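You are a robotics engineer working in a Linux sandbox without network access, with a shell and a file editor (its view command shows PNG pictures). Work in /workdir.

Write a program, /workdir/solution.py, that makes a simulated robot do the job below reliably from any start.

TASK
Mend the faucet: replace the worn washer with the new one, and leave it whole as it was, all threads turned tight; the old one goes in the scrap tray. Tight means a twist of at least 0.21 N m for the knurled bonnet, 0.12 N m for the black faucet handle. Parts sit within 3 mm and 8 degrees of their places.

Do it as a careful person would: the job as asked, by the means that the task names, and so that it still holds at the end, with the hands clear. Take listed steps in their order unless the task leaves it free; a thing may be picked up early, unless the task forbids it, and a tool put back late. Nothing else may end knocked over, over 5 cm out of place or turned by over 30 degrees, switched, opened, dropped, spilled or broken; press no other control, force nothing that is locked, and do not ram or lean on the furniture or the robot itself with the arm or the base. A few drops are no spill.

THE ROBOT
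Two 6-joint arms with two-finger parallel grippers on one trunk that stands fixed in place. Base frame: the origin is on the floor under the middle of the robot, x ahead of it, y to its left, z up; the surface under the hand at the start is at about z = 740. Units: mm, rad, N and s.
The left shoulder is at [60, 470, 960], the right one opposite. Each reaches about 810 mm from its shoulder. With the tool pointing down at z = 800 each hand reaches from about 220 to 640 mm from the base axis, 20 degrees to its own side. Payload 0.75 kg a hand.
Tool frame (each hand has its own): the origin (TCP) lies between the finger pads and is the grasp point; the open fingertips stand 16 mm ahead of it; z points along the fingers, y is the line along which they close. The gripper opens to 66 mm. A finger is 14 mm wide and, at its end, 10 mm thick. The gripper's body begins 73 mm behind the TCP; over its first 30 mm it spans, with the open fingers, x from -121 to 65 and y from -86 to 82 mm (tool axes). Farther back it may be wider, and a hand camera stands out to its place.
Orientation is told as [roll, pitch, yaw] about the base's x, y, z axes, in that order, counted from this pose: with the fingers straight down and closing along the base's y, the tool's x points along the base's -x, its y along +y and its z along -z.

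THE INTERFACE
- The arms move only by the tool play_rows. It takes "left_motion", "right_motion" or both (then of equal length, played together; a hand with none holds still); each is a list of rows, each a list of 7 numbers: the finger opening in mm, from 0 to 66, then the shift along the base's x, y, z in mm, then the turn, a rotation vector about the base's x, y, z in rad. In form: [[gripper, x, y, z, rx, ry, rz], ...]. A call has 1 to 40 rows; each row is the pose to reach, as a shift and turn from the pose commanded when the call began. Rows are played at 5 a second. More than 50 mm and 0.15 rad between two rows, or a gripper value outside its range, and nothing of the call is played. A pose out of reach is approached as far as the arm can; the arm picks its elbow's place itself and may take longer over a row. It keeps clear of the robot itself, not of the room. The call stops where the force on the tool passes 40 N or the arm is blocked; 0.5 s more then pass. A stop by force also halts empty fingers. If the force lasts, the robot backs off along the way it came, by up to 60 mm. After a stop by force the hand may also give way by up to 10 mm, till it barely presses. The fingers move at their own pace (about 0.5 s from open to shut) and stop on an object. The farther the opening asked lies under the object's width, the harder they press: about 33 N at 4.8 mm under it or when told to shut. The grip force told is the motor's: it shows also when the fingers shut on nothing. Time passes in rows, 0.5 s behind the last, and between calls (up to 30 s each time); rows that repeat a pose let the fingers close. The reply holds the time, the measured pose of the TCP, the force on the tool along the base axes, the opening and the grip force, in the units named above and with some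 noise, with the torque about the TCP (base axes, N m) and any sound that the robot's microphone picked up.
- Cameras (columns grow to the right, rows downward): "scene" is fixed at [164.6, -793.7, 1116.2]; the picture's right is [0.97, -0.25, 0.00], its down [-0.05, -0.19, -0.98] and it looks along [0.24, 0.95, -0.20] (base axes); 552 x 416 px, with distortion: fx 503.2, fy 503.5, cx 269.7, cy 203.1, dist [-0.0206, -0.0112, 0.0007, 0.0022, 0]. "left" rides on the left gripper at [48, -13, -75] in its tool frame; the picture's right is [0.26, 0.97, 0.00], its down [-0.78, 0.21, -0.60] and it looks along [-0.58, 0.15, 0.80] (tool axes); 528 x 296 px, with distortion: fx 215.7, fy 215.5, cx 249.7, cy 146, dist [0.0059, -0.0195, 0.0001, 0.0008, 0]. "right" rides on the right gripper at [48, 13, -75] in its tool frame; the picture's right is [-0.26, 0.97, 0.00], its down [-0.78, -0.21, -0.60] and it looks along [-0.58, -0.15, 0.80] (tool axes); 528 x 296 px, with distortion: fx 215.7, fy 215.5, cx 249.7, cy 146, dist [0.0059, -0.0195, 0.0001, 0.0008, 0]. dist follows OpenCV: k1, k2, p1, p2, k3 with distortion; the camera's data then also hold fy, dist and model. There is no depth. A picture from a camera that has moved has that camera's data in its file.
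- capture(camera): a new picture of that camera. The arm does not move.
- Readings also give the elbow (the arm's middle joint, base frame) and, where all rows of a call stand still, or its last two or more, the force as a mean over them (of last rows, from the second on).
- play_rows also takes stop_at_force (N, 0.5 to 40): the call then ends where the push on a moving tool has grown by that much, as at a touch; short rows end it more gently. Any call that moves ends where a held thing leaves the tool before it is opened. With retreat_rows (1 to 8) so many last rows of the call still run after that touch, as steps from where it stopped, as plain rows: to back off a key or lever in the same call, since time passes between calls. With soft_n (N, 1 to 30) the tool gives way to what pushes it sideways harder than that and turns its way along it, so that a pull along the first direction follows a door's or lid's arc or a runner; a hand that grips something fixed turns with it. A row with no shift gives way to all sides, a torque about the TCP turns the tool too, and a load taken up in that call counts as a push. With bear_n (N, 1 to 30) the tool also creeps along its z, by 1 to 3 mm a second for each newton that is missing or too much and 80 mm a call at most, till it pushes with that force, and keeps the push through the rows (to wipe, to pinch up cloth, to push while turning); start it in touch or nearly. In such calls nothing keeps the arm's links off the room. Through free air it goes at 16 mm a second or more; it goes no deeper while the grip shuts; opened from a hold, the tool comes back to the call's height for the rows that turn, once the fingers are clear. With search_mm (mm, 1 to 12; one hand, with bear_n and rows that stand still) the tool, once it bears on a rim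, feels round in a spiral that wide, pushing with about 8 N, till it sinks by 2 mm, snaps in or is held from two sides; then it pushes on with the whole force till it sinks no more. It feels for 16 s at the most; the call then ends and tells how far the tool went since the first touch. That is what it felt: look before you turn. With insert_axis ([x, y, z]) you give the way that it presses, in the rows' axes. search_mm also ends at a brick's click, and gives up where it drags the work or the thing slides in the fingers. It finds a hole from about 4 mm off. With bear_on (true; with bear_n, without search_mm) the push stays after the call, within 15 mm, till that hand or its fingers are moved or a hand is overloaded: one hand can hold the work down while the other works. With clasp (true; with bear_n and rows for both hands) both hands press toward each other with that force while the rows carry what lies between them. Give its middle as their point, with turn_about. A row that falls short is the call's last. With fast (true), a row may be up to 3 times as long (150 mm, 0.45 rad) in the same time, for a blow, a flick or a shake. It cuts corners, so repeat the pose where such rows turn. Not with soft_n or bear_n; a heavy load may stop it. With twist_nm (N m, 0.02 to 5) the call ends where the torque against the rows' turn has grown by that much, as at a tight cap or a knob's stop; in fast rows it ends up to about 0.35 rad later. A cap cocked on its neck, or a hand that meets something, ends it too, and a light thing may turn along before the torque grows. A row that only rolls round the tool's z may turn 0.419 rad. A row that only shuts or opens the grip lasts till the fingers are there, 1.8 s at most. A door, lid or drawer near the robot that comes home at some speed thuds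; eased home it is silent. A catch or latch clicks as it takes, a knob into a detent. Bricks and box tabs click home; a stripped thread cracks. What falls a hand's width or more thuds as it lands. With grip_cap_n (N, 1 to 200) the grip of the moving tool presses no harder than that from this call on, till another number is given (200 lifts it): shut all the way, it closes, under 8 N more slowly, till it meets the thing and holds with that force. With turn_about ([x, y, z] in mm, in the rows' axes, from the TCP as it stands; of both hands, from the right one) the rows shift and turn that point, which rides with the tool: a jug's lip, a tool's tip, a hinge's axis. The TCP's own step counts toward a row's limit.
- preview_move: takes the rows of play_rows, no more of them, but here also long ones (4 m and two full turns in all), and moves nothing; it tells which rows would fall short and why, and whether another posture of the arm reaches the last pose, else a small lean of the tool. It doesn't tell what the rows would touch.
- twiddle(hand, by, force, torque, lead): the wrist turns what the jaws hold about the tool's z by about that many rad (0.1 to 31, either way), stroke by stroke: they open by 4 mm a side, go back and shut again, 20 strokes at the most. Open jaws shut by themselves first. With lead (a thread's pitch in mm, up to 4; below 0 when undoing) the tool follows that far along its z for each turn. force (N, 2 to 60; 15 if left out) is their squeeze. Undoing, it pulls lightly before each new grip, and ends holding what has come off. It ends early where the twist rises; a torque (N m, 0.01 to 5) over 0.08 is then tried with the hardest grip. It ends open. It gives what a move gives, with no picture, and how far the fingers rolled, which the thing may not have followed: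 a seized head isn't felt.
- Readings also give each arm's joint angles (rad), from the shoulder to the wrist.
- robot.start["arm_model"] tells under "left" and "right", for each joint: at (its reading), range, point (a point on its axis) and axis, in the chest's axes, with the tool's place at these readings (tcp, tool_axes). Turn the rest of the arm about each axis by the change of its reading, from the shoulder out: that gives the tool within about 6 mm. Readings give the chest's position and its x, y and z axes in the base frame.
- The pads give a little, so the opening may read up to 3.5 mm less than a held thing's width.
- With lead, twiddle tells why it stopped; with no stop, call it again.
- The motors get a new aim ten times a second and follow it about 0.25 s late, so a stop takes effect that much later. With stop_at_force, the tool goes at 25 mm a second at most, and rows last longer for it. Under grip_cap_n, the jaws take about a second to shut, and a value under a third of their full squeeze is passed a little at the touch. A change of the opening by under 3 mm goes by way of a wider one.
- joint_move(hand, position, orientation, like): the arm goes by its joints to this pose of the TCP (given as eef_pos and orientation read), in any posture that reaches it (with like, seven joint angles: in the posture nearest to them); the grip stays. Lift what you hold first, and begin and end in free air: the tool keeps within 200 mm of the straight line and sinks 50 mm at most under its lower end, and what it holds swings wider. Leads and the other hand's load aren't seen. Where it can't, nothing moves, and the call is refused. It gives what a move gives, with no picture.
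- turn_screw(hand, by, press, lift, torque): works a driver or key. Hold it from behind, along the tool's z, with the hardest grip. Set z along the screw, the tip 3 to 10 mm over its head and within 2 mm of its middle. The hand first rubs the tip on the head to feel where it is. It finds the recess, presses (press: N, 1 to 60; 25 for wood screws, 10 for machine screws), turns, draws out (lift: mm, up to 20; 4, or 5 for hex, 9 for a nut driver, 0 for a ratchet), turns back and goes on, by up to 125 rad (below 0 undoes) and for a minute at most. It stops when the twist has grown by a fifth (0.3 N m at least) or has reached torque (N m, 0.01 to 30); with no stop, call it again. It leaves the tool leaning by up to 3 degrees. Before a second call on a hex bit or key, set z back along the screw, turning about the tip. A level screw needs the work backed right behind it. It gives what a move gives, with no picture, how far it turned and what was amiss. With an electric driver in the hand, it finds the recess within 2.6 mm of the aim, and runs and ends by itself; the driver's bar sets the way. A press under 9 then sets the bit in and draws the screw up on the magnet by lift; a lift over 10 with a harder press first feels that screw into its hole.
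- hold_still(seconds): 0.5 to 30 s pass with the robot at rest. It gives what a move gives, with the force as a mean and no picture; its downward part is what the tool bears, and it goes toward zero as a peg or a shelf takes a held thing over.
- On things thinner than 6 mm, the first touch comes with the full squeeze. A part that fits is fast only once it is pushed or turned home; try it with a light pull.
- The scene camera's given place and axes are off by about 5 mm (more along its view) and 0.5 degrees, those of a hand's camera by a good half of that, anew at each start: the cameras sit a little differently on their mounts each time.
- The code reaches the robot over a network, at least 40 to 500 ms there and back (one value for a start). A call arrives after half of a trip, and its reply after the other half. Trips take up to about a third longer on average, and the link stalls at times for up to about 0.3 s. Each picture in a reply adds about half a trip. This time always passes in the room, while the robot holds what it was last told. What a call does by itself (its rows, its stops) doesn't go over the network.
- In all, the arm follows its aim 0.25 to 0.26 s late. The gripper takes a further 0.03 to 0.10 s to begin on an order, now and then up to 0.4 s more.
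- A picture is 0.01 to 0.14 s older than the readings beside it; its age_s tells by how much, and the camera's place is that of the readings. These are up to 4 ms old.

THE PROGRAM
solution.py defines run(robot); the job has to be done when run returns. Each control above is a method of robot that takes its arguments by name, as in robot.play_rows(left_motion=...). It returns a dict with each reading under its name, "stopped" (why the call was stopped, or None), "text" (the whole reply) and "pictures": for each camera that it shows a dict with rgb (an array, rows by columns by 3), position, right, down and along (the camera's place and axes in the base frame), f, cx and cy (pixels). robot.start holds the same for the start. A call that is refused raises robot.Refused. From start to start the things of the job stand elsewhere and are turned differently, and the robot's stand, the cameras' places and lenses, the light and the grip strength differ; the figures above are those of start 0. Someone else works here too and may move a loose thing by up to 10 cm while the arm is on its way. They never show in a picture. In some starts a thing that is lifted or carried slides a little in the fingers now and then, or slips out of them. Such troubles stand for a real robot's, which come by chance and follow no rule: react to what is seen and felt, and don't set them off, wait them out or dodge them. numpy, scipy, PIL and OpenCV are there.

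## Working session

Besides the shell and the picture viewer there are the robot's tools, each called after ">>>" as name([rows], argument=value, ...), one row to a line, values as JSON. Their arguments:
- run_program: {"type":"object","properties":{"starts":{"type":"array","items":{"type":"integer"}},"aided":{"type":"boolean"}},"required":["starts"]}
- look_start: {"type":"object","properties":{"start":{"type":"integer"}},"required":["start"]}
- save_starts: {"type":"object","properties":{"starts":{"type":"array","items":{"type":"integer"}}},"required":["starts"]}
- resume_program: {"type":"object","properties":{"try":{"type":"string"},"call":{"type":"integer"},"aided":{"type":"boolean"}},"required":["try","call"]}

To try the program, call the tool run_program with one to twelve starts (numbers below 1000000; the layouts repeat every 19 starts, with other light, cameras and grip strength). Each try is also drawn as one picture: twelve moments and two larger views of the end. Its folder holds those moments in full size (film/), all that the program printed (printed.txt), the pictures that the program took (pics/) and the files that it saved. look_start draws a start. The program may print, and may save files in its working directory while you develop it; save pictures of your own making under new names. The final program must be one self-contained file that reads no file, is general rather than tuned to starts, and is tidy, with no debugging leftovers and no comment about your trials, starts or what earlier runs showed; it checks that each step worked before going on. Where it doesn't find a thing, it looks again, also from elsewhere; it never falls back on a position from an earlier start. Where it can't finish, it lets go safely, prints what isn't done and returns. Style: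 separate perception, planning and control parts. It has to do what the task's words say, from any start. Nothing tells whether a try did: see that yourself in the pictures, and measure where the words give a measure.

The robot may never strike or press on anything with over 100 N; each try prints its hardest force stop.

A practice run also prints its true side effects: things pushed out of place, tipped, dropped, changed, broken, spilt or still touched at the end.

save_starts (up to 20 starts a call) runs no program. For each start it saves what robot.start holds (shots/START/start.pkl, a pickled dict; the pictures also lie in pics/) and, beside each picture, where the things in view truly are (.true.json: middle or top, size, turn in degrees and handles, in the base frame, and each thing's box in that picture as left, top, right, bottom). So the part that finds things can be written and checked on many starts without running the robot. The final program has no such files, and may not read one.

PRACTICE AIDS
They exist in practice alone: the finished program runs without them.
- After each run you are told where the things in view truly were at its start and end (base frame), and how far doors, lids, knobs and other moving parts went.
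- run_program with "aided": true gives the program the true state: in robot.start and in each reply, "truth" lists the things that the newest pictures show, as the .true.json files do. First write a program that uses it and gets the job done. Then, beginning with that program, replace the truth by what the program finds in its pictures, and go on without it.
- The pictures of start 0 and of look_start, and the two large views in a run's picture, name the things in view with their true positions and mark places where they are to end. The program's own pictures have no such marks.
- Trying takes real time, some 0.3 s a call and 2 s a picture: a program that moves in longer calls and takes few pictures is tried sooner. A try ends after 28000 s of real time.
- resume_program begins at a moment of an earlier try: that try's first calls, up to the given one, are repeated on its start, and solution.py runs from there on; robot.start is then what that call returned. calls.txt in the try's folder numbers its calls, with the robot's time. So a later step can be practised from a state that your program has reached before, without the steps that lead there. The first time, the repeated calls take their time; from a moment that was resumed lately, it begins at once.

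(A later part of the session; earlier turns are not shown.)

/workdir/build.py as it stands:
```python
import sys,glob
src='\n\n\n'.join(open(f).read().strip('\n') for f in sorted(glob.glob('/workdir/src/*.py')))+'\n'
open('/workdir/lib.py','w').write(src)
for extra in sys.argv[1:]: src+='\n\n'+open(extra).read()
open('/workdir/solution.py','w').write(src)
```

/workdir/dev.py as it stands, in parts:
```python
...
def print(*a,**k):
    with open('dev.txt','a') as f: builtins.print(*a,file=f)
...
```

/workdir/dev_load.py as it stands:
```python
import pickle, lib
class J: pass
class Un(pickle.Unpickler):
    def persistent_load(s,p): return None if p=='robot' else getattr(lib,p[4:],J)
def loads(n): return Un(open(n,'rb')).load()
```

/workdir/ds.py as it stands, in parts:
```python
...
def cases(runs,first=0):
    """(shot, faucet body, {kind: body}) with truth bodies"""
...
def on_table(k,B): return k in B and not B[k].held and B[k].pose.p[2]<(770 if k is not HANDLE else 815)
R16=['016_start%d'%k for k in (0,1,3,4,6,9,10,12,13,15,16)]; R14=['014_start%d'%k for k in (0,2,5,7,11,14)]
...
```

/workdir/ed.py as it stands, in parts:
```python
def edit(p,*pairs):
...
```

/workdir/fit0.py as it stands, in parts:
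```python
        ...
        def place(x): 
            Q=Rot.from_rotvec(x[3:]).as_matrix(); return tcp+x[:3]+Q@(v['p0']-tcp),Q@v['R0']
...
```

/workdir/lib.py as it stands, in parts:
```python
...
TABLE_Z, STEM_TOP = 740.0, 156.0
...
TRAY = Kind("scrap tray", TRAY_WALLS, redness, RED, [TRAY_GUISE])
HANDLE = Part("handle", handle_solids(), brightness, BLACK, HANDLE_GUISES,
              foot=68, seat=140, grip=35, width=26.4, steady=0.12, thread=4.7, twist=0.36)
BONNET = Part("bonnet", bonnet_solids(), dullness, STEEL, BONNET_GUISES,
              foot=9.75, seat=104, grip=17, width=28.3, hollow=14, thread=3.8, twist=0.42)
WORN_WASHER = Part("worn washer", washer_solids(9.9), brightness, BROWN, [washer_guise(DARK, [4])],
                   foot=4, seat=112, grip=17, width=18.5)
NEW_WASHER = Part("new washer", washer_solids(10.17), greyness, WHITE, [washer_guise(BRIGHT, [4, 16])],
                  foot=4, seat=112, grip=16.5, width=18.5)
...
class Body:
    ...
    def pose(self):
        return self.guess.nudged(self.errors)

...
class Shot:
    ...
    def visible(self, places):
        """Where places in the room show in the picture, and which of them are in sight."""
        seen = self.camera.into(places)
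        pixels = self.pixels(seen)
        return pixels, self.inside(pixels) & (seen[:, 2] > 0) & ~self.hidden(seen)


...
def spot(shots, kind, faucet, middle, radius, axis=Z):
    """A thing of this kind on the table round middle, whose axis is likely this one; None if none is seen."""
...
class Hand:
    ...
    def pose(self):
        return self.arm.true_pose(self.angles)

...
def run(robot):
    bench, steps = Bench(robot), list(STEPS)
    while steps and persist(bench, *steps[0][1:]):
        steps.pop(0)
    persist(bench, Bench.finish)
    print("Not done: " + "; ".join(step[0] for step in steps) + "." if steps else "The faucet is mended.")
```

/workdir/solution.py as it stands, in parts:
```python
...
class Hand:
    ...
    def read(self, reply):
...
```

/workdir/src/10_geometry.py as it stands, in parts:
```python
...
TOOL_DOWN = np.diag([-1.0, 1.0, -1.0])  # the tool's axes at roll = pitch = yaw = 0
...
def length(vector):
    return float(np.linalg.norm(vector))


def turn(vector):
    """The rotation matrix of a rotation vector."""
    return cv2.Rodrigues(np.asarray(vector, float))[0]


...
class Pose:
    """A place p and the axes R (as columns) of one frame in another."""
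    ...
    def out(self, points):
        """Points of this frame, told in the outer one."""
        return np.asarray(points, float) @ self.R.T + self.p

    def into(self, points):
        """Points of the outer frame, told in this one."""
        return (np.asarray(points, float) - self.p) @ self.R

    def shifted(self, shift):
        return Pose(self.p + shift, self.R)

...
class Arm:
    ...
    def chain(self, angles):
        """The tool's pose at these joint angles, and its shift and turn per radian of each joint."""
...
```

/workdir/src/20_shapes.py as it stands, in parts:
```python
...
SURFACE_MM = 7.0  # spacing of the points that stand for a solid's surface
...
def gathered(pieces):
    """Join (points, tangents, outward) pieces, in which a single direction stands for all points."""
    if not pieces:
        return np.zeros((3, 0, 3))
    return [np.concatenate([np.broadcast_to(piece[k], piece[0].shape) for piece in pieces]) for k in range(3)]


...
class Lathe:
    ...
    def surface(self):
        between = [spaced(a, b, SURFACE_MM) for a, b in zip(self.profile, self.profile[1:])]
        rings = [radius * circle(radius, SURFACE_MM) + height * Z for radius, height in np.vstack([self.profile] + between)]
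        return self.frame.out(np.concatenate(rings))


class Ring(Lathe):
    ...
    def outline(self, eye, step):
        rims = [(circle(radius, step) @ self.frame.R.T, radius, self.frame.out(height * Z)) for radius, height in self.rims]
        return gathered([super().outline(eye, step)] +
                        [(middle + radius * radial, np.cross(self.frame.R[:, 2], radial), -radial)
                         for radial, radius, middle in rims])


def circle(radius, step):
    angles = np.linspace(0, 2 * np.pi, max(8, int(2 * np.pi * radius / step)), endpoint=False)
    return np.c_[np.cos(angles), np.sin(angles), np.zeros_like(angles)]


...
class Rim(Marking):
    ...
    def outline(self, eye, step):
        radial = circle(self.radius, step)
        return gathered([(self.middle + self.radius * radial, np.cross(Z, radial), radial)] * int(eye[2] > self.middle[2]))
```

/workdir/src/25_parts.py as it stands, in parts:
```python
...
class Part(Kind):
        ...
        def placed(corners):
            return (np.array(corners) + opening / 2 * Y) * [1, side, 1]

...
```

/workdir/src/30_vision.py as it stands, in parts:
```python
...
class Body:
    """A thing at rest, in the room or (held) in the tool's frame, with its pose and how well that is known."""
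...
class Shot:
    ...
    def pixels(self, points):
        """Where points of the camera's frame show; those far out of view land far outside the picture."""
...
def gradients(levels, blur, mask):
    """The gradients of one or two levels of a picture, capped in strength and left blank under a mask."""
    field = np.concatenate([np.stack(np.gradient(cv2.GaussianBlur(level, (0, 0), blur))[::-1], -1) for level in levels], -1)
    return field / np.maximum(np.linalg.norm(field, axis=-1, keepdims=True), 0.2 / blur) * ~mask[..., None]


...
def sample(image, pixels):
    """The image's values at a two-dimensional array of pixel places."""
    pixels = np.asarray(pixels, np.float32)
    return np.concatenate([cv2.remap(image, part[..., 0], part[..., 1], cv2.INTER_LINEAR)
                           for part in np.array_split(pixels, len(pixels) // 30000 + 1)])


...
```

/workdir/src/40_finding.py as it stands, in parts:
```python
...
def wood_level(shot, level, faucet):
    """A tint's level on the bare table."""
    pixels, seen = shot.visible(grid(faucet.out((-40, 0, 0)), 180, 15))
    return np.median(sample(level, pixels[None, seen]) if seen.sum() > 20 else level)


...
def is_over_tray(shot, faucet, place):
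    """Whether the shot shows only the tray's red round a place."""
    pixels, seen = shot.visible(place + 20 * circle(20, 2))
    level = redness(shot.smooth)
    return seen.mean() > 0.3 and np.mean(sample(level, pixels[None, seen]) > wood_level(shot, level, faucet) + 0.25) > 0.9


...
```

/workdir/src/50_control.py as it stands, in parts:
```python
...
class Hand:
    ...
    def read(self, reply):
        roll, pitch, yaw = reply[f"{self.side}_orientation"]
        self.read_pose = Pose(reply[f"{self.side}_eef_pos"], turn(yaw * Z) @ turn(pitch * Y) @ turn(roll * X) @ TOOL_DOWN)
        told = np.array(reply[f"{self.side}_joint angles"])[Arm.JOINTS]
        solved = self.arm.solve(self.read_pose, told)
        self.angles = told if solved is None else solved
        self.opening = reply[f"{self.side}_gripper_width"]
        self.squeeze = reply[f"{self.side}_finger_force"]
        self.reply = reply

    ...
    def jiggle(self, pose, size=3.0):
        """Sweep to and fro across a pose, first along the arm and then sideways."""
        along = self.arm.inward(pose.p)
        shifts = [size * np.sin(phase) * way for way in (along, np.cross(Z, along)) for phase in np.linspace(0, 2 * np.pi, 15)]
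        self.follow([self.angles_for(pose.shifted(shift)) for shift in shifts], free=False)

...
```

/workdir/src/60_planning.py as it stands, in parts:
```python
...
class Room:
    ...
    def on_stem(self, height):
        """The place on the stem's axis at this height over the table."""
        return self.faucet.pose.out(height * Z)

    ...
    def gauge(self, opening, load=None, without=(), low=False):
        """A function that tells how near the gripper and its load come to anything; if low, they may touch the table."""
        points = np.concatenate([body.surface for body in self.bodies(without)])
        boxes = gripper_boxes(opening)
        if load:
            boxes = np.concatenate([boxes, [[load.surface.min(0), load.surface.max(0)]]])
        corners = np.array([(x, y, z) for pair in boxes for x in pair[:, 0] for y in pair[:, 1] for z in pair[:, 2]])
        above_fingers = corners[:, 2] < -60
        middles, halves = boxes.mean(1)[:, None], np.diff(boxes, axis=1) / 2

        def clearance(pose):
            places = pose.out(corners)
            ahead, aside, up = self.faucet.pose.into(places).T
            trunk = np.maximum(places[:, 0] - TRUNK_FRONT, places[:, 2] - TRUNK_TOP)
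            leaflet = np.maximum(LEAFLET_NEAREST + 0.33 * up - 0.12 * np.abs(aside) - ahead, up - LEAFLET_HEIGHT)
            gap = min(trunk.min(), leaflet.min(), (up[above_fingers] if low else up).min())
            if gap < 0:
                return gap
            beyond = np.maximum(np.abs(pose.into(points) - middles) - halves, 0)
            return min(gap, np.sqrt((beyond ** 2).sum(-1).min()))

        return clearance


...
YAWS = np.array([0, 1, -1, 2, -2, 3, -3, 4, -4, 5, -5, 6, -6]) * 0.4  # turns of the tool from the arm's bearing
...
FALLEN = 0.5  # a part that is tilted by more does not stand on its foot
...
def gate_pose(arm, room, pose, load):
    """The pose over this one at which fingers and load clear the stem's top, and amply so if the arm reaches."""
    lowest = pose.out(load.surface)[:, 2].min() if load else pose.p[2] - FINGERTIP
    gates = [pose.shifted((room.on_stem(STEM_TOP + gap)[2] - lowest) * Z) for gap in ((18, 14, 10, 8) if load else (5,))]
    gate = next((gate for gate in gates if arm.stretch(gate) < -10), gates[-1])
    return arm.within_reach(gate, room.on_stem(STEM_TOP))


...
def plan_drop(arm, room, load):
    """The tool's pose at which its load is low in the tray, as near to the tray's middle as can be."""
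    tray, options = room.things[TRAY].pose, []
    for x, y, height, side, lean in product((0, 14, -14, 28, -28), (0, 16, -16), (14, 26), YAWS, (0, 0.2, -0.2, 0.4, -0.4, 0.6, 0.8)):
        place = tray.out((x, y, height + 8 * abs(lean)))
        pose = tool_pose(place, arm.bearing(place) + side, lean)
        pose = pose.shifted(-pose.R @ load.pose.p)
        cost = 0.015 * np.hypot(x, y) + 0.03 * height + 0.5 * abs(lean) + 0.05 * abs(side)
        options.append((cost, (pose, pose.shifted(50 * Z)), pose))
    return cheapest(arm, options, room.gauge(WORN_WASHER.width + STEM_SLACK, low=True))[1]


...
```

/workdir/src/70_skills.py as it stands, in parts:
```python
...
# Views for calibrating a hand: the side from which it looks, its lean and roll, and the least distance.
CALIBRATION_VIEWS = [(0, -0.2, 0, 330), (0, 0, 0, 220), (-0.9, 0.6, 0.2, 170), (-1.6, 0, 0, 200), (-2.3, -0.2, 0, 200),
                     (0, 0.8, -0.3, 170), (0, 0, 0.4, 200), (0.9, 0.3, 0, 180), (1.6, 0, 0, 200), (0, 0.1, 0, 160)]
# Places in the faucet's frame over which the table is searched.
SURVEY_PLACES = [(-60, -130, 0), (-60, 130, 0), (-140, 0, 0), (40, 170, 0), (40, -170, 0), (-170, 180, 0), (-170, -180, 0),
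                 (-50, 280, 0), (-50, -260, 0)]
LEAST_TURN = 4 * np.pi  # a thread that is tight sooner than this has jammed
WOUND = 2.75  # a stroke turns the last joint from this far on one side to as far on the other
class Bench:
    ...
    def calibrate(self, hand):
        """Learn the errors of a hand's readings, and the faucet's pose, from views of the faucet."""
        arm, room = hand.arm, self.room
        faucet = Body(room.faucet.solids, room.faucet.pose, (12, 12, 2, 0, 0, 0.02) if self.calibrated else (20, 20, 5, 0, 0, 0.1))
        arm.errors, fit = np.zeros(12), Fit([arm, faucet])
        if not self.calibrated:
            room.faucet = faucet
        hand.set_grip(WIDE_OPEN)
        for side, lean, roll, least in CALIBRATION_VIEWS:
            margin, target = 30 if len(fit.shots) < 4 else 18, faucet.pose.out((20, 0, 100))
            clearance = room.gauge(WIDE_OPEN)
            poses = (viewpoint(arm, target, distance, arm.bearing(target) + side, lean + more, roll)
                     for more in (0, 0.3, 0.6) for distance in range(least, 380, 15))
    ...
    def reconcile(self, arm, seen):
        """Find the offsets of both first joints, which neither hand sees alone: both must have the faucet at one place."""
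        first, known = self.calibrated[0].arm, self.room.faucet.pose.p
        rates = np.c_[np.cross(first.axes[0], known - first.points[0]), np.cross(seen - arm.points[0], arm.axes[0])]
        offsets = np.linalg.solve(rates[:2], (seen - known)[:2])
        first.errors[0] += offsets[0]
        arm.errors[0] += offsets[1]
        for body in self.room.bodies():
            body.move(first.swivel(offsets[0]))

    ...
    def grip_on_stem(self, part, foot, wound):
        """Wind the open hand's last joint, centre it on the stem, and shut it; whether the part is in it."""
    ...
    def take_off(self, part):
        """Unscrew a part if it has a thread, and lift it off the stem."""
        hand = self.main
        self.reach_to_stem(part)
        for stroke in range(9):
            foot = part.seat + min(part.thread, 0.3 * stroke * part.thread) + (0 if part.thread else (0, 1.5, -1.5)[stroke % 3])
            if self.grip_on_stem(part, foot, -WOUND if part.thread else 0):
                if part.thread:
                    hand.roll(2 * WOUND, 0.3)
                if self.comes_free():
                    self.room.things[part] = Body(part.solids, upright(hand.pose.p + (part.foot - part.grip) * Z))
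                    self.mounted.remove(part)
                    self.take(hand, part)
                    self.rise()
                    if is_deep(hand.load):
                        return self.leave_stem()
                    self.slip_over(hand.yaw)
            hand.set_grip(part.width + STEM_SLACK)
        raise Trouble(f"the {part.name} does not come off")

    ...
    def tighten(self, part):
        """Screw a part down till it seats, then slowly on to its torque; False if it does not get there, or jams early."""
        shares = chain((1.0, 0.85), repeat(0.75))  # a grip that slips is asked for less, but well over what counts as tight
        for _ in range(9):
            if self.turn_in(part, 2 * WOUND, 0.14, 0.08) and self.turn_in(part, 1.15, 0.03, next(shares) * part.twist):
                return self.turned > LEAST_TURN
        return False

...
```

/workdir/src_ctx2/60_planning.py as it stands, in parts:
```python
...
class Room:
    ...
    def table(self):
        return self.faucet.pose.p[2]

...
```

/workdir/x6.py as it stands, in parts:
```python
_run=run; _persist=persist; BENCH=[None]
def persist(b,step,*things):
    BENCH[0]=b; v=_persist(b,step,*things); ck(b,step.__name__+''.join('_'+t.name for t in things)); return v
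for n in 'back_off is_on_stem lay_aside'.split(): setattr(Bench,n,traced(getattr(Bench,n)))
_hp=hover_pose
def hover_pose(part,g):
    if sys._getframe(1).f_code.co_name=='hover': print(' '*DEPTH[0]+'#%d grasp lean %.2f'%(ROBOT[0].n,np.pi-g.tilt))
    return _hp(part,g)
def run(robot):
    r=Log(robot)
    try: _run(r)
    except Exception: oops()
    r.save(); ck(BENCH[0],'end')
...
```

```bash
cd /workdir && cat ds.py && cat ev.py | head -40 && ls runs | tail -40
```

```text
from ev import *
def truth_body(k,t,off):
    c=np.array(t['centre'])+off
    if k is TRAY: return Body(k.solids,upright(c-11*Z,np.radians(t['yaw'])))
    return Body(k.solids,upright(c+(31*Z if k is HANDLE else 0)))
KINDS=(TRAY,HANDLE,BONNET,NEW_WASHER,WORN_WASHER)
def cases(runs,first=0):
    """(shot, faucet body, {kind: body}) with truth bodies"""
    for run in runs:
        b,S,off=run_shots(run); F=b.room.faucet
        for s in S:
            if s.i<first: continue
            P=s.arm.true_pose(s.angles)
            B={k:truth_body(k,s.truth[NAMES[k.name]],off) for k in KINDS if NAMES[k.name] in s.truth}
            for k,body in B.items():
                if k is not TRAY and s.squeeze>20 and length(body.pose.p-P.p)<45: B[k]=Body(k.solids,P.inverse()@body.pose,held=True)
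            s.main=s.arm is b.main.arm
            yield s,F,B
def on_table(k,B): return k in B and not B[k].held and B[k].pose.p[2]<(770 if k is not HANDLE else 815)
R16=['016_start%d'%k for k in (0,1,3,4,6,9,10,12,13,15,16)]; R14=['014_start%d'%k for k in (0,2,5,7,11,14)]
def crop(s,p,r=32,sc=2):
    u=np.clip(s.pixels(s.camera.into(p)),0,s.size).round().astype(int); im=np.pad((255*s.rgb**.8).astype(np.uint8),((r,r),(r,r),(0,0)))
    c=cv2.resize(im[u[1]:u[1]+2*r,u[0]:u[0]+2*r],None,fx=sc,fy=sc,interpolation=cv2.INTER_CUBIC); cv2.putText(c,'%s/%d'%(s.run[2]+s.run[9:],s.i),(1,10),0,.35,(255,255,0)); return c
from off import *
from dev_load import loads
NAMES={'handle':'black faucet handle','bonnet':'knurled bonnet','new washer':'new washer','worn washer':'worn washer','scrap tray':'scrap tray'}
def run_shots(run):
    """all hand shots of a run with calibrated arms, truth at the time"""
    log=load(run); b=loads(f'runs/{run}/ck_end.pkl'); out=[]; tr={}; last=None; first={}
    for n,kw,d in log:
        if 'left_eef_pos' in d: last=d
        now={t['name']:t for t in d.get('truth') or []}
        tr={**tr,**now}
        for k,t in now.items(): first.setdefault(k,t)
        for h in b.hands:
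            if h.side in d['pictures'] and n=='capture' and h in b.calibrated:
                q=h.arm.solve(rd_pose(last,h.side),np.array(last[h.side+'_joint angles'])[Arm.JOINTS])
                s=Shot(d['pictures'][h.side],[],h.arm,q,last[h.side+'_gripper_width']); s.i=d['n']; s.truth=tr; s.now=now; s.squeeze=last[h.side+'_finger_force']; s.run=run; out.append(s)
    F=b.room.faucet.pose; off=F.p-np.r_[first['knurled bonnet']['centre'][:2],740]
    return b,out,off
014_start7
015_start5
015_start6
016_start0
016_start1
016_start10
016_start12
016_start13
016_start15
016_start16
016_start3
016_start4
016_start6
016_start8
016_start9
017_start0
018_start19
018_start20
018_start21
018_start22
018_start24
018_start25
018_start27
018_start28
018_start31
018_start32
018_start35
018_start36
019_start10
019_start11
019_start13
019_start14
019_start15
019_start17
019_start18
019_start2
019_start5
019_start6
019_start7
019_start9
```

```bash
cd /workdir && python build.py && ls -la runs/018_start19 | head -30; cat > t56.py <<'E'
from ds import *
import sys,time
kinds={'b':BONNET,'n':NEW_WASHER,'h':HANDLE,'w':WORN_WASHER,'t':TRAY}; ks=[kinds[c] for c in sys.argv[1]]
R18=['018_start%d'%k for k in (19,20,21,22,24,25,27,28,31,32,35,36)]
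res={k:dict(hit=0,miss=[],false=[],neg=0,err=[],fallen=[],t=[]) for k in ks}
for s,F,B in cases([r for r in (R18+R16)[int(sys.argv[2])::2] if os.path.exists(f'runs/{r}/log.pkl')],20):
  for k in ks:
    if s.squeeze>20 and s.i%3: continue
    r=res[k]; there=on_table(k,B)
    s.bodies=[F,s.fingers]+[v for kk,v in B.items() if kk is not k or not there]
    cam=s.camera; d=cam.R@np.array([0,-.2,1]); mid=cam.p+d*min(300,(cam.p[2]-F.pose.p[2])/max(.3,-d[2])); D=length(cam.p-mid)
    T=B[k].pose.p if there else None
    vis=there and s.visible(B[k].pose.out(k.guises[0].patch))[1].mean()>.9 and length(cam.p-T)<400
    t0=time.time()
    if vis:
        if length(cam.p-T)>260 and s.i%3: continue
        b=spot([s],k,F.pose,T+(7,-9,0),60)
        tag=(s.run[2]+s.run[9:],s.i,int(length(cam.p-T)))
        if b is None or length((b.pose.p-T)[:2])>25: r['miss'].append(tag)
        elif b.pose.tilt>FALLEN: r['fallen'].append(tag+(round(b.pose.tilt,1),))
        else:
            r['hit']+=1
            if length(cam.p-T)<215: r['err'].append(b.pose.p[2]-T[2])
    elif s.i%6==0 and D>200:
        r['neg']+=1; b=spot([s],k,F.pose,mid,200)
        if b is not None and (T is None or length((b.pose.p-T)[:2])>25): r['false'].append((s.run[2]+s.run[9:],s.i,F.pose.into(b.pose.p).round().astype(int).tolist(),round(b.pose.tilt,1)))
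        r['t'].append(time.time()-t0)
for k,r in res.items(): print(k.name,'hit',r['hit'],'\n miss',r['miss'],'\n fallen',r['fallen'],'\n neg',r['neg'],'false',r['false'],'\n dz',np.percentile(r['err'],[0,5,50,95,100]),'time',np.percentile(r['t'],[50,100]))
E
for k in 0 1; do OMP_NUM_THREADS=1 nohup timeout 3000 python t56.py bnh $k > v/t56_$k.txt 2>&1 & done; sleep 240; cat v/t56_*.txt
```

```text
total 42688
drwxr-xr-x  4 agent agent     4096 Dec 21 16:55 .
drwxr-xr-x 75 agent agent     4096 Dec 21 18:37 ..
-rw-r--r--  1 agent agent    14240 Jan  1  1970 calls.txt
-rw-r--r--  1 agent agent   125840 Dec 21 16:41 ck_drill.pkl
-rw-r--r--  1 agent agent   123967 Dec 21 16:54 ck_end.pkl
-rw-r--r--  1 agent agent    75792 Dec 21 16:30 ck_find_faucet.pkl
-rw-r--r--  1 agent agent   125477 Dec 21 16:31 ck_find_new_washer.pkl
-rw-r--r--  1 agent agent   124048 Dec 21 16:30 ck_find_scrap_tray.pkl
-rw-r--r--  1 agent agent   123967 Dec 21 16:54 ck_finish.pkl
-rw-r--r--  1 agent agent   123503 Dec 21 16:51 ck_install_bonnet.pkl
-rw-r--r--  1 agent agent   123518 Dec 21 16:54 ck_install_handle.pkl
-rw-r--r--  1 agent agent   123475 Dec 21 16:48 ck_install_new_washer.pkl
-rw-r--r--  1 agent agent   125696 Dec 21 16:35 ck_remove_bonnet.pkl
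-rw-r--r--  1 agent agent   125520 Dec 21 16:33 ck_remove_handle.pkl
-rw-r--r--  1 agent agent   124273 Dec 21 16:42 ck_scrap_worn_washer.pkl
-rw-r--r--  1 agent agent    20954 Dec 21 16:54 dev.txt
drwxr-xr-x  2 agent agent     4096 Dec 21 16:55 film
-rw-r--r--  1 agent agent  1404527 Jan  1  1970 film.png
-rw-r--r--  1 agent agent 40661302 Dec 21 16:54 log.pkl
drwxr-xr-x  2 agent agent     4096 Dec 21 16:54 pics
-rw-r--r--  1 agent agent       22 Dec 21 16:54 printed.txt
-rw-r--r--  1 agent agent    98807 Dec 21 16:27 solution.py
```

```bash
cd /workdir && sleep 420; cat v/t56_*.txt; ps aux | grep t56 | head; awk 'length>120{print FILENAME": "FNR": "length}' src/*.py
```

```text
agent     3521  0.0  0.0   7696  3260 ?        S    19:27   0:00 timeout 3000 python t56.py bnh 0
agent     3522  0.0  0.0   7696  3248 ?        S    19:27   0:00 timeout 3000 python t56.py bnh 1
agent     3547  0.0  0.0   4320  2628 ?        S    19:38   0:00 grep t56
src/20_shapes.py: 116: 124
src/20_shapes.py: 136: 124
src/20_shapes.py: 175: 123
src/25_parts.py: 148: 121
src/30_vision.py: 198: 124
src/40_finding.py: 106: 122
src/50_control.py: 50: 122
src/50_control.py: 175: 127
src/60_planning.py: 38: 121
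src/60_planning.py: 198: 121
src/60_planning.py: 222: 134
src/70_skills.py: 9: 123
src/70_skills.py: 112: 131
src/70_skills.py: 142: 123
src/70_skills.py: 388: 128
src/70_skills.py: 455: 123
src/70_skills.py: 456: 124
```

```bash
cd /workdir && cat ed.py && cat > /tmp/e.py <<'E'
import sys; sys.path.insert(0,'/workdir')
from ed import edit
edit('src/20_shapes.py',
("""        rings = [radius * circle(radius, SURFACE_MM) + height * Z for radius, height in np.vstack([self.profile] + between)]
""","""        profile = np.vstack([self.profile] + between)
        rings = [radius * circle(radius, SURFACE_MM) + height * Z for radius, height in profile]
"""),
("""        rims = [(circle(radius, step) @ self.frame.R.T, radius, self.frame.out(height * Z)) for radius, height in self.rims]
""","""        rims = [(circle(radius, step) @ self.frame.R.T, radius, self.frame.out(height * Z))
                for radius, height in self.rims]
"""),
("""        return gathered([(self.middle + self.radius * radial, np.cross(Z, radial), radial)] * int(eye[2] > self.middle[2]))
""","""        piece = (self.middle + self.radius * radial, np.cross(Z, radial), radial)
        return gathered([piece] if eye[2] > self.middle[2] else [])
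"""))
edit('src/30_vision.py',
("""    field = np.concatenate([np.stack(np.gradient(cv2.GaussianBlur(level, (0, 0), blur))[::-1], -1) for level in levels], -1)
""","""    slopes = [np.stack(np.gradient(cv2.GaussianBlur(level, (0, 0), blur))[::-1], -1) for level in levels]
    field = np.concatenate(slopes, -1)
"""))
edit('src/40_finding.py',
("""    return seen.mean() > 0.3 and np.mean(sample(level, pixels[None, seen]) > wood_level(shot, level, faucet) + 0.25) > 0.9
""","""    red = wood_level(shot, level, faucet) + 0.25
    return seen.mean() > 0.3 and np.mean(sample(level, pixels[None, seen]) > red) > 0.9
"""))
edit('src/50_control.py',
("""        self.read_pose = Pose(reply[f"{self.side}_eef_pos"], turn(yaw * Z) @ turn(pitch * Y) @ turn(roll * X) @ TOOL_DOWN)
""","""        axes = turn(yaw * Z) @ turn(pitch * Y) @ turn(roll * X) @ TOOL_DOWN
        self.read_pose = Pose(reply[f"{self.side}_eef_pos"], axes)
"""),
("""        shifts = [size * np.sin(phase) * way for way in (along, np.cross(Z, along)) for phase in np.linspace(0, 2 * np.pi, 15)]
""","""        wave = size * np.sin(np.linspace(0, 2 * np.pi, 15))
        shifts = [amount * way for way in (along, np.cross(Z, along)) for amount in wave]
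"""))
edit('src/60_planning.py',
('''"""A function that tells how near the gripper and its load come to anything; if low, they may touch the table."""''',
 '''"""A function that tells how near gripper and load come to anything; if low, they may touch the table."""'''),
("""    gates = [pose.shifted((room.on_stem(STEM_TOP + gap)[2] - lowest) * Z) for gap in ((18, 14, 10, 8) if load else (5,))]
""","""    gaps = (18, 14, 10, 8) if load else (5,)
    gates = [pose.shifted((room.on_stem(STEM_TOP + gap)[2] - lowest) * Z) for gap in gaps]
"""),
("""    for x, y, height, side, lean in product((0, 14, -14, 28, -28), (0, 16, -16), (14, 26), YAWS, (0, 0.2, -0.2, 0.4, -0.4, 0.6, 0.8)):
""","""    leans = (0, 0.2, -0.2, 0.4, -0.4, 0.6, 0.8)
    for x, y, height, side, lean in product((0, 14, -14, 28, -28), (0, 16, -16), (14, 26), YAWS, leans):
"""))
edit('src/70_skills.py',
("""CALIBRATION_VIEWS = [(0, -0.2, 0, 330), (0, 0, 0, 220), (-0.9, 0.6, 0.2, 170), (-1.6, 0, 0, 200), (-2.3, -0.2, 0, 200),
                     (0, 0.8, -0.3, 170), (0, 0, 0.4, 200), (0.9, 0.3, 0, 180), (1.6, 0, 0, 200), (0, 0.1, 0, 160)]
""","""CALIBRATION_VIEWS = [(0, -0.2, 0, 330), (0, 0, 0, 220), (-0.9, 0.6, 0.2, 170), (-1.6, 0, 0, 200), (-2.3, -0.2, 0, 200),
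                     (0, 0.8, -0.3, 170), (0, 0, 0.4, 200), (0.9, 0.3, 0, 180), (1.6, 0, 0, 200), (0, 0.1, 0, 160)]
"""),
("""SURVEY_PLACES = [(-60, -130, 0), (-60, 130, 0), (-140, 0, 0), (40, 170, 0), (40, -170, 0), (-170, 180, 0), (-170, -180, 0),
                 (-50, 280, 0), (-50, -260, 0)]
""","""SURVEY_PLACES = [(-60, -130, 0), (-60, 130, 0), (-140, 0, 0), (40, 170, 0), (40, -170, 0), (-170, 180, 0),
                 (-170, -180, 0), (-50, 280, 0), (-50, -260, 0)]
"""),
("""        faucet = Body(room.faucet.solids, room.faucet.pose, (12, 12, 2, 0, 0, 0.02) if self.calibrated else (20, 20, 5, 0, 0, 0.1))
""","""        spread = (12, 12, 2, 0, 0, 0.02) if self.calibrated else (20, 20, 5, 0, 0, 0.1)
        faucet = Body(room.faucet.solids, room.faucet.pose, spread)
"""),
('''"""Find the offsets of both first joints, which neither hand sees alone: both must have the faucet at one place."""''',
 '''"""Find the first joints' offsets, which neither hand sees alone: both must have the faucet at one place."""'''),
("""            foot = part.seat + min(part.thread, 0.3 * stroke * part.thread) + (0 if part.thread else (0, 1.5, -1.5)[stroke % 3])
            if self.grip_on_stem(part, foot, -WOUND if part.thread else 0):
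""","""            risen = min(1, 0.3 * stroke) * part.thread if part.thread else (0, 1.5, -1.5)[stroke % 3]
            if self.grip_on_stem(part, part.seat + risen, -WOUND if part.thread else 0):
"""),
('''        """Screw a part down till it seats, then slowly on to its torque; False if it does not get there, or jams early."""
        shares = chain((1.0, 0.85), repeat(0.75))  # a grip that slips is asked for less, but well over what counts as tight
''','''        """Screw a part down till it seats, then slowly on to its torque; False if that fails, or it jams early."""
        shares = chain((1.0, 0.85), repeat(0.75))  # a grip that slips is asked for less, yet for well over tight
'''))
E
python /tmp/e.py; awk 'length>120{print FILENAME": "FNR": "$0}' src/*.py; cat v/t56_*.txt
```

```text
def edit(p,*pairs):
    s=open(p).read()
    for a,b in pairs:
        if isinstance(a,tuple):
            i=s.index(a[0]); j=s.index(a[1],i) if a[1] else len(s); s=s[:i]+b+s[j:]
        else:
            assert a in s,(p,a); s=s.replace(a,b)
    open(p,'w').write(s)
src/25_parts.py: 148:         drum = placed([(x, y, z) for y in (9, 50) for x, z in [(30, -50), (38, -63), (30, -72), (-15, -72), (-13, -55)]])
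```

```bash
cd /workdir && python - <<'E'
from ed import edit
edit('src/25_parts.py',
("""        drum = placed([(x, y, z) for y in (9, 50) for x, z in [(30, -50), (38, -63), (30, -72), (-15, -72), (-13, -55)]])
""","""        section = [(30, -50), (38, -63), (30, -72), (-15, -72), (-13, -55)]
        drum = placed([(x, y, z) for y in (9, 50) for x, z in section])
"""))
E
sleep 500; cat v/t56_*.txt
```

```text
(no output)
```

```bash
cd /workdir && python build.py dev.py x6.py && cat build.py && python -c "import ast;ast.parse(open('solution.py').read())" && cp -r src src_ctx9a
```

```text
import sys,glob
src='\n\n\n'.join(open(f).read().strip('\n') for f in sorted(glob.glob('/workdir/src/*.py')))+'\n'
open('/workdir/lib.py','w').write(src)
for extra in sys.argv[1:]: src+='\n\n'+open(extra).read()
open('/workdir/solution.py','w').write(src)
```

>>> run_program(starts=[31,24,20,38,41,42,45,46,52,54,55,56], aided=true)

```text
start 31: the program ran to its end; ended at 1466 s after 550 calls; force stops 2, the hardest at 43 N; side effects: none; picture: runs/020_start31/film.png
truly, at the start (base frame, mm): new washer middle [475.0, 111.0, 756.0], turned -69.0 degrees; knurled bonnet middle [400.0, -10.0, 854.0], turned -90.0 degrees; black faucet handle middle [400.0, -10.0, 917.0], turned -90.0 degrees; scrap top [350.0, -2.0, 747.0], turned -175.0 degrees; scrap tray middle [350.0, -2.0, 754.0], turned -175.0 degrees; washer block middle [475.0, 111.0, 749.0], turned -69.0 degrees
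truly, at the end (base frame, mm): new washer middle [400.0, -9.0, 856.0], turned 47.0 degrees; knurled bonnet middle [400.0, -10.0, 854.0], turned -103.0 degrees; black faucet handle middle [400.0, -10.0, 917.0], turned 21.0 degrees; worn washer middle [336.0, -3.0, 750.0], turned 160.0 degrees; scrap top [350.0, -2.0, 747.0], turned -175.0 degrees; grey gas regulator middle [485.0, 385.0, 772.0], turned -90.0 degrees
Trouble: the handle has slipped out of the fingers. | Trouble: the right hand has been stopped on its way. | Trouble: the bonnet has slipped out of the fingers. | Trouble: the new washer is not as it was seen. | The faucet is mended.

start 24: the program ran to its end; ended at 1037 s after 372 calls; force stops 0; side effects: none; picture: runs/020_start24/film.png
truly, at the start (base frame, mm): new washer middle [330.0, -78.0, 756.0], turned -109.0 degrees; knurled bonnet middle [400.0, -110.0, 854.0], turned -90.0 degrees; black faucet handle middle [400.0, -110.0, 917.0], turned -90.0 degrees; scrap top [433.0, -303.0, 744.0], turned -61.0 degrees; mini keg middle [400.0, 550.0, 843.0], turned -90.0 degrees; black beer tap middle [474.0, 370.0, 772.0], turned -90.0 degrees; keg lid middle [370.0, 370.0, 749.0], turned 90.0 degrees; leaflet middle [723.0, 550.0, 973.0], turned -90.0 degrees; scrap tray middle [433.0, -303.0, 751.0], turned -61.0 degrees; grey gas regulator middle [485.0, 285.0, 772.0], turned -90.0 degrees; blue relief valve middle [370.0, 280.0, 754.0], turned 90.0 degrees; valve rest middle [370.0, 280.0, 745.0], turned -90.0 degrees; leaflet riser middle [725.0, 550.0, 790.0], turned -90.0 degrees
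truly, at the end (base frame, mm): knurled bonnet middle [400.0, -110.0, 854.0], turned -105.0 degrees; black faucet handle middle [400.0, -110.0, 917.0], turned 19.0 degrees; worn washer middle [427.0, -299.0, 748.0], turned -91.0 degrees; scrap top [433.0, -303.0, 744.0], turned -61.0 degrees; teal tap handle middle [260.0, 380.0, 767.0], turned 90.0 degrees; yellow pressure knob middle [260.0, 295.0, 747.0], turned 90.0 degrees; keg lid middle [370.0, 370.0, 749.0], turned 90.0 degrees; blue relief valve middle [370.0, 280.0, 754.0], turned 90.0 degrees; mini keg middle [400.0, 550.0, 843.0], turned -90.0 degrees; valve rest middle [370.0, 280.0, 745.0], turned -90.0 degrees; scrap tray middle [433.0, -303.0, 751.0], turned -61.0 degrees; black beer tap middle [474.0, 370.0, 772.0], turned -90.0 degrees; grey gas regulator middle [485.0, 285.0, 772.0], turned -90.0 degrees
The faucet is mended.

start 20: the program ran to its end; ended at 999 s after 363 calls; force stops 0; side effects: none; picture: runs/020_start20/film.png
truly, at the start (base frame, mm): new washer middle [358.0, 221.0, 756.0], turned -102.0 degrees; knurled bonnet middle [400.0, 40.0, 854.0], turned -90.0 degrees; black faucet handle middle [400.0, 40.0, 917.0], turned -90.0 degrees; scrap top [335.0, 91.0, 744.0], turned -91.0 degrees; washer block middle [358.0, 221.0, 749.0], turned -102.0 degrees; scrap tray middle [335.0, 91.0, 751.0], turned -91.0 degrees; blue relief valve middle [370.0, 430.0, 754.0], turned 90.0 degrees; valve rest middle [370.0, 430.0, 745.0], turned -90.0 degrees; yellow pressure knob middle [260.0, 445.0, 747.0], turned 90.0 degrees
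truly, at the end (base frame, mm): knurled bonnet middle [400.0, 40.0, 854.0], turned -99.0 degrees; black faucet handle middle [400.0, 40.0, 917.0], turned -71.0 degrees; worn washer middle [335.0, 90.0, 748.0], turned -115.0 degrees; scrap top [335.0, 91.0, 744.0], turned -91.0 degrees; washer block middle [360.0, 221.0, 749.0], turned -99.0 degrees
The faucet is mended.

start 38: the program ran to its end; ended at 1261 s after 452 calls; force stops 1, the hardest at 40 N; side effects: none; picture: runs/020_start38/film.png
truly, at the start (base frame, mm): new washer middle [317.0, 173.0, 756.0], turned -67.0 degrees; knurled bonnet middle [400.0, -10.0, 854.0], turned -90.0 degrees; black faucet handle middle [400.0, -10.0, 917.0], turned -90.0 degrees; scrap top [375.0, -119.0, 744.0], turned -60.0 degrees; washer block middle [317.0, 173.0, 749.0], turned -67.0 degrees; scrap tray middle [375.0, -119.0, 751.0], turned -60.0 degrees
truly, at the end (base frame, mm): new washer middle [400.0, -10.0, 856.0], turned 87.0 degrees; knurled bonnet middle [400.0, -10.0, 854.0], turned -157.0 degrees; black faucet handle middle [400.0, -10.0, 917.0], turned -113.0 degrees; worn washer middle [374.0, -121.0, 748.0], turned -142.0 degrees; scrap top [375.0, -119.0, 744.0], turned -60.0 degrees; teal tap handle middle [260.0, 480.0, 767.0], turned 90.0 degrees; yellow pressure knob middle [260.0, 395.0, 747.0], turned 90.0 degrees; blue relief valve middle [370.0, 380.0, 754.0], turned 90.0 degrees; valve rest middle [370.0, 380.0, 745.0], turned -90.0 degrees; keg lid middle [370.0, 470.0, 749.0], turned 90.0 degrees; grey gas regulator middle [485.0, 385.0, 772.0], turned -90.0 degrees; washer block middle [320.0, 170.0, 749.0], turned -67.0 degrees; black beer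 tap middle [474.0, 470.0, 772.0], turned -90.0 degrees; mini keg middle [400.0, 650.0, 843.0], turned -90.0 degrees; scrap tray middle [375.0, -119.0, 751.0], turned -60.0 degrees
Trouble: the bonnet has slipped out of the fingers. | The faucet is mended.

start 41: the program ran to its end; ended at 969 s after 415 calls; force stops 0; side effects: none; picture: runs/020_start41/film.png
truly, at the start (base frame, mm): new washer middle [528.0, 21.0, 756.0], turned -98.0 degrees; knurled bonnet middle [500.0, -160.0, 854.0], turned -90.0 degrees; black faucet handle middle [500.0, -160.0, 917.0], turned -90.0 degrees; scrap top [498.0, -288.0, 744.0], turned -119.0 degrees; mini keg middle [500.0, 500.0, 843.0], turned -90.0 degrees; teal tap handle middle [360.0, 330.0, 767.0], turned 90.0 degrees; keg lid middle [470.0, 320.0, 749.0], turned 90.0 degrees; scrap tray middle [498.0, -288.0, 751.0], turned -119.0 degrees; black beer tap middle [574.0, 320.0, 772.0], turned -90.0 degrees; yellow pressure knob middle [360.0, 245.0, 747.0], turned 90.0 degrees; lid gasket middle [360.0, 690.0, 743.0], turned -90.0 degrees; blue relief valve middle [470.0, 230.0, 754.0], turned 90.0 degrees; valve rest middle [470.0, 230.0, 745.0], turned -90.0 degrees; grey gas regulator middle [585.0, 235.0, 772.0], turned -90.0 degrees
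truly, at the end (base frame, mm): new washer middle [500.0, -159.0, 856.0], turned -110.0 degrees; knurled bonnet middle [500.0, -160.0, 854.0], turned 107.0 degrees; black faucet handle middle [500.0, -160.0, 917.0], turned -83.0 degrees; worn washer middle [500.0, -307.0, 748.0], turned 116.0 degrees; scrap top [498.0, -288.0, 744.0], turned -119.0 degrees; teal tap handle middle [360.0, 330.0, 767.0], turned 90.0 degrees; yellow pressure knob middle [360.0, 245.0, 747.0], turned 90.0 degrees; mini keg middle [500.0, 500.0, 843.0], turned -90.0 degrees; keg lid middle [470.0, 320.0, 749.0], turned 90.0 degrees; blue relief valve middle [470.0, 230.0, 754.0], turned 90.0 degrees; valve rest middle [470.0, 230.0, 745.0], turned -90.0 degrees; scrap tray middle [498.0, -288.0, 751.0], turned -119.0 degrees
Trouble: the bonnet has slipped out of the fingers. | The faucet is mended.

start 42: the program ran to its end; ended at 871 s after 352 calls; force stops 0; side effects: none; picture: runs/020_start42/film.png
truly, at the start (base frame, mm): new washer middle [418.0, 58.0, 756.0], turned -68.0 degrees; knurled bonnet middle [450.0, -110.0, 854.0], turned -90.0 degrees; black faucet handle middle [450.0, -110.0, 917.0], turned -90.0 degrees; scrap top [391.0, -97.0, 747.0], turned -150.0 degrees; washer block middle [418.0, 58.0, 749.0], turned -68.0 degrees; scrap tray middle [391.0, -97.0, 754.0], turned -150.0 degrees; yellow pressure knob middle [310.0, 295.0, 747.0], turned 90.0 degrees; blue relief valve middle [420.0, 280.0, 754.0], turned 90.0 degrees; valve rest middle [420.0, 280.0, 745.0], turned -90.0 degrees
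truly, at the end (base frame, mm): new washer middle [450.0, -110.0, 856.0], turned -81.0 degrees; knurled bonnet middle [450.0, -110.0, 854.0], turned -97.0 degrees; black faucet handle middle [450.0, -110.0, 917.0], turned -83.0 degrees; worn washer middle [393.0, -97.0, 751.0], turned 8.0 degrees; scrap top [391.0, -97.0, 747.0], turned -150.0 degrees; teal tap handle middle [310.0, 380.0, 767.0], turned 90.0 degrees; yellow pressure knob middle [310.0, 295.0, 747.0], turned 90.0 degrees; keg lid middle [420.0, 370.0, 749.0], turned 90.0 degrees; blue relief valve middle [420.0, 280.0, 754.0], turned 90.0 degrees; valve rest middle [420.0, 280.0, 745.0], turned -90.0 degrees; mini keg middle [450.0, 550.0, 843.0], turned -90.0 degrees; black beer tap middle [524.0, 370.0, 772.0], turned -90.0 degrees; grey gas regulator middle [535.0, 285.0, 772.0], turned -90.0 degrees
The faucet is mended.

start 45: the program ran to its end; ended at 1000 s after 395 calls; force stops 1, the hardest at 55 N; side effects: none; picture: runs/020_start45/film.png
truly, at the start (base frame, mm): new washer middle [380.0, 80.0, 756.0], turned -124.0 degrees; knurled bonnet middle [400.0, -60.0, 854.0], turned -90.0 degrees; black faucet handle middle [400.0, -60.0, 917.0], turned -90.0 degrees; scrap top [442.0, -252.0, 744.0], turned -103.0 degrees; washer block middle [380.0, 80.0, 749.0], turned -124.0 degrees; scrap tray middle [442.0, -252.0, 751.0], turned -103.0 degrees; blue relief valve middle [370.0, 330.0, 754.0], turned 90.0 degrees
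truly, at the end (base frame, mm): new washer middle [400.0, -60.0, 856.0], turned -132.0 degrees; knurled bonnet middle [400.0, -60.0, 854.0], turned -69.0 degrees; black faucet handle middle [400.0, -60.0, 917.0], turned -67.0 degrees; worn washer middle [442.0, -253.0, 748.0], turned 26.0 degrees; scrap top [442.0, -252.0, 744.0], turned -103.0 degrees; teal tap handle middle [260.0, 430.0, 767.0], turned 90.0 degrees; yellow pressure knob middle [260.0, 345.0, 747.0], turned 90.0 degrees; blue relief valve middle [370.0, 330.0, 754.0], turned 90.0 degrees; keg lid middle [370.0, 420.0, 749.0], turned 90.0 degrees; valve rest middle [370.0, 330.0, 745.0], turned -90.0 degrees; grey gas regulator middle [485.0, 335.0, 772.0], turned -90.0 degrees; black beer tap middle [474.0, 420.0, 772.0], turned -90.0 degrees; mini keg middle [400.0, 600.0, 843.0], turned -90.0 degrees; scrap tray middle [442.0, -252.0, 751.0], turned -103.0 degrees
Trouble: the right hand has been stopped on its way. | The faucet is mended.

start 46: the program ran to its end; ended at 879 s after 360 calls; force stops 0; side effects: none; picture: runs/020_start46/film.png
truly, at the start (base frame, mm): new washer middle [407.0, -54.0, 756.0], turned 122.0 degrees; knurled bonnet middle [500.0, -110.0, 854.0], turned -90.0 degrees; black faucet handle middle [500.0, -110.0, 917.0], turned -90.0 degrees; scrap top [417.0, -244.0, 744.0], turned -60.0 degrees; mini keg middle [500.0, 550.0, 843.0], turned -90.0 degrees; teal tap handle middle [360.0, 380.0, 767.0], turned 90.0 degrees; scrap tray middle [417.0, -244.0, 751.0], turned -60.0 degrees; keg lid middle [470.0, 370.0, 749.0], turned 90.0 degrees; yellow pressure knob middle [360.0, 295.0, 747.0], turned 90.0 degrees; black beer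 tap middle [574.0, 370.0, 772.0], turned -90.0 degrees; blue relief valve middle [470.0, 280.0, 754.0], turned 90.0 degrees; valve rest middle [470.0, 280.0, 745.0], turned -90.0 degrees; washer block middle [399.0, -40.0, 749.0], turned -105.0 degrees; grey gas regulator middle [585.0, 285.0, 772.0], turned -90.0 degrees; lid gasket middle [360.0, 740.0, 743.0], turned -90.0 degrees
truly, at the end (base frame, mm): new washer middle [501.0, -109.0, 856.0], turned 162.0 degrees; knurled bonnet middle [500.0, -110.0, 854.0], turned -98.0 degrees; black faucet handle middle [500.0, -110.0, 917.0], turned -87.0 degrees; worn washer middle [424.0, -241.0, 748.0], turned -98.0 degrees; scrap top [417.0, -244.0, 744.0], turned -60.0 degrees; teal tap handle middle [360.0, 380.0, 767.0], turned 90.0 degrees; yellow pressure knob middle [360.0, 295.0, 747.0], turned 90.0 degrees; scrap tray middle [417.0, -244.0, 751.0], turned -60.0 degrees; keg lid middle [470.0, 370.0, 749.0], turned 90.0 degrees; blue relief valve middle [470.0, 280.0, 754.0], turned 90.0 degrees; valve rest middle [470.0, 280.0, 745.0], turned -90.0 degrees; mini keg middle [500.0, 550.0, 843.0], turned -90.0 degrees
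The faucet is mended.

start 52: the program ran to its end; ended at 992 s after 357 calls; force stops 0; side effects: none; picture: runs/020_start52/film.png
truly, at the start (base frame, mm): new washer middle [368.0, -44.0, 756.0], turned -95.0 degrees; knurled bonnet middle [400.0, -160.0, 854.0], turned -90.0 degrees; black faucet handle middle [400.0, -160.0, 917.0], turned -90.0 degrees; scrap top [482.0, -356.0, 744.0], turned -112.0 degrees; mini keg middle [400.0, 500.0, 843.0], turned -90.0 degrees; teal tap handle middle [260.0, 330.0, 767.0], turned 90.0 degrees; keg lid middle [370.0, 320.0, 749.0], turned 90.0 degrees
truly, at the end (base frame, mm): new washer middle [400.0, -160.0, 856.0], turned -102.0 degrees; knurled bonnet middle [400.0, -160.0, 854.0], turned -123.0 degrees; black faucet handle middle [400.0, -160.0, 917.0], turned -97.0 degrees; worn washer middle [481.0, -361.0, 748.0], turned 21.0 degrees; scrap top [482.0, -356.0, 744.0], turned -112.0 degrees; teal tap handle middle [260.0, 330.0, 767.0], turned 90.0 degrees; mini keg middle [400.0, 500.0, 843.0], turned -90.0 degrees; keg lid middle [370.0, 320.0, 749.0], turned 90.0 degrees; yellow pressure knob middle [260.0, 245.0, 747.0], turned 90.0 degrees; blue relief valve middle [370.0, 230.0, 754.0], turned 90.0 degrees; valve rest middle [370.0, 230.0, 745.0], turned -90.0 degrees; black beer tap middle [474.0, 320.0, 772.0], turned -90.0 degrees; scrap tray middle [482.0, -356.0, 751.0], turned -112.0 degrees; grey gas regulator middle [485.0, 235.0, 772.0], turned -90.0 degrees
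The faucet is mended.

start 54: the program ran to its end; ended at 1238 s after 469 calls; force stops 0; side effects: none; picture: runs/020_start54/film.png
truly, at the start (base frame, mm): new washer middle [356.0, 172.0, 756.0], turned -96.0 degrees; knurled bonnet middle [400.0, -10.0, 854.0], turned -90.0 degrees; black faucet handle middle [400.0, -10.0, 917.0], turned -90.0 degrees; scrap top [346.0, -37.0, 747.0], turned 17.0 degrees; scrap tray middle [345.0, -37.0, 754.0], turned 17.0 degrees; washer block middle [356.0, 172.0, 749.0], turned -96.0 degrees; blue relief valve middle [370.0, 380.0, 754.0], turned 90.0 degrees; yellow pressure knob middle [260.0, 395.0, 747.0], turned 90.0 degrees
truly, at the end (base frame, mm): new washer middle [401.0, -10.0, 856.0], turned 119.0 degrees; knurled bonnet middle [400.0, -10.0, 854.0], turned -99.0 degrees; black faucet handle middle [400.0, -10.0, 917.0], turned 42.0 degrees; worn washer middle [342.0, -35.0, 751.0], turned -65.0 degrees; scrap top [346.0, -37.0, 747.0], turned 17.0 degrees; teal tap handle middle [260.0, 480.0, 767.0], turned 90.0 degrees; yellow pressure knob middle [260.0, 395.0, 747.0], turned 90.0 degrees; blue relief valve middle [370.0, 380.0, 754.0], turned 90.0 degrees; valve rest middle [370.0, 380.0, 745.0], turned -90.0 degrees; keg lid middle [370.0, 470.0, 749.0], turned 90.0 degrees; grey gas regulator middle [485.0, 385.0, 772.0], turned -90.0 degrees; washer block middle [357.0, 171.0, 749.0], turned -96.0 degrees; mini keg middle [400.0, 650.0, 843.0], turned -90.0 degrees
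Trouble: the new washer is not as it was seen. | The faucet is mended.

start 55: the program ran to its end; ended at 935 s after 350 calls; force stops 0; side effects: none; picture: runs/020_start55/film.png
truly, at the start (base frame, mm): new washer middle [353.0, 33.0, 756.0], turned -51.0 degrees; knurled bonnet middle [400.0, -60.0, 854.0], turned -90.0 degrees; black faucet handle middle [400.0, -60.0, 917.0], turned -90.0 degrees; scrap top [407.0, -130.0, 748.0], turned -168.0 degrees; washer block middle [353.0, 33.0, 749.0], turned -51.0 degrees; scrap tray middle [407.0, -130.0, 755.0], turned -168.0 degrees; blue relief valve middle [370.0, 330.0, 754.0], turned 90.0 degrees; yellow pressure knob middle [260.0, 345.0, 747.0], turned 90.0 degrees; valve rest middle [370.0, 330.0, 745.0], turned -90.0 degrees
truly, at the end (base frame, mm): new washer middle [401.0, -59.0, 856.0], turned -103.0 degrees; knurled bonnet middle [400.0, -60.0, 854.0], turned -180.0 degrees; black faucet handle middle [400.0, -60.0, 917.0], turned -51.0 degrees; worn washer middle [406.0, -135.0, 752.0], turned 125.0 degrees; scrap top [407.0, -130.0, 748.0], turned -168.0 degrees; teal tap handle middle [260.0, 430.0, 767.0], turned 90.0 degrees; yellow pressure knob middle [260.0, 345.0, 747.0], turned 90.0 degrees; blue relief valve middle [370.0, 330.0, 754.0], turned 90.0 degrees; keg lid middle [370.0, 420.0, 749.0], turned 90.0 degrees; valve rest middle [370.0, 330.0, 745.0], turned -90.0 degrees; mini keg middle [400.0, 600.0, 843.0], turned -90.0 degrees; grey gas regulator middle [485.0, 335.0, 772.0], turned -90.0 degrees; black beer tap middle [474.0, 420.0, 772.0], turned -90.0 degrees; scrap tray middle [407.0, -130.0, 755.0], turned -168.0 degrees
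The faucet is mended.

start 56: the program ran to its end; ended at 817 s after 346 calls; force stops 0; side effects: none; picture: runs/020_start56/film.png
truly, at the start (base frame, mm): new washer middle [413.0, 45.0, 756.0], turned -53.0 degrees; knurled bonnet middle [500.0, -110.0, 854.0], turned -90.0 degrees; black faucet handle middle [500.0, -110.0, 917.0], turned -90.0 degrees; scrap top [456.0, -198.0, 744.0], turned 134.0 degrees; washer block middle [413.0, 45.0, 749.0], turned -53.0 degrees; scrap tray middle [456.0, -198.0, 751.0], turned 134.0 degrees; yellow pressure knob middle [360.0, 295.0, 747.0], turned 90.0 degrees
truly, at the end (base frame, mm): new washer middle [500.0, -110.0, 856.0], turned -69.0 degrees; knurled bonnet middle [500.0, -110.0, 854.0], turned -122.0 degrees; black faucet handle middle [500.0, -110.0, 917.0], turned -112.0 degrees; worn washer middle [456.0, -199.0, 748.0], turned 127.0 degrees; scrap top [456.0, -198.0, 744.0], turned 134.0 degrees; teal tap handle middle [360.0, 380.0, 767.0], turned 90.0 degrees; yellow pressure knob middle [360.0, 295.0, 747.0], turned 90.0 degrees; keg lid middle [470.0, 370.0, 749.0], turned 90.0 degrees; blue relief valve middle [470.0, 280.0, 754.0], turned 90.0 degrees; valve rest middle [470.0, 280.0, 745.0], turned -90.0 degrees; mini keg middle [500.0, 550.0, 843.0], turned -90.0 degrees; scrap tray middle [456.0, -198.0, 751.0], turned 134.0 degrees
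The faucet is mended.
```

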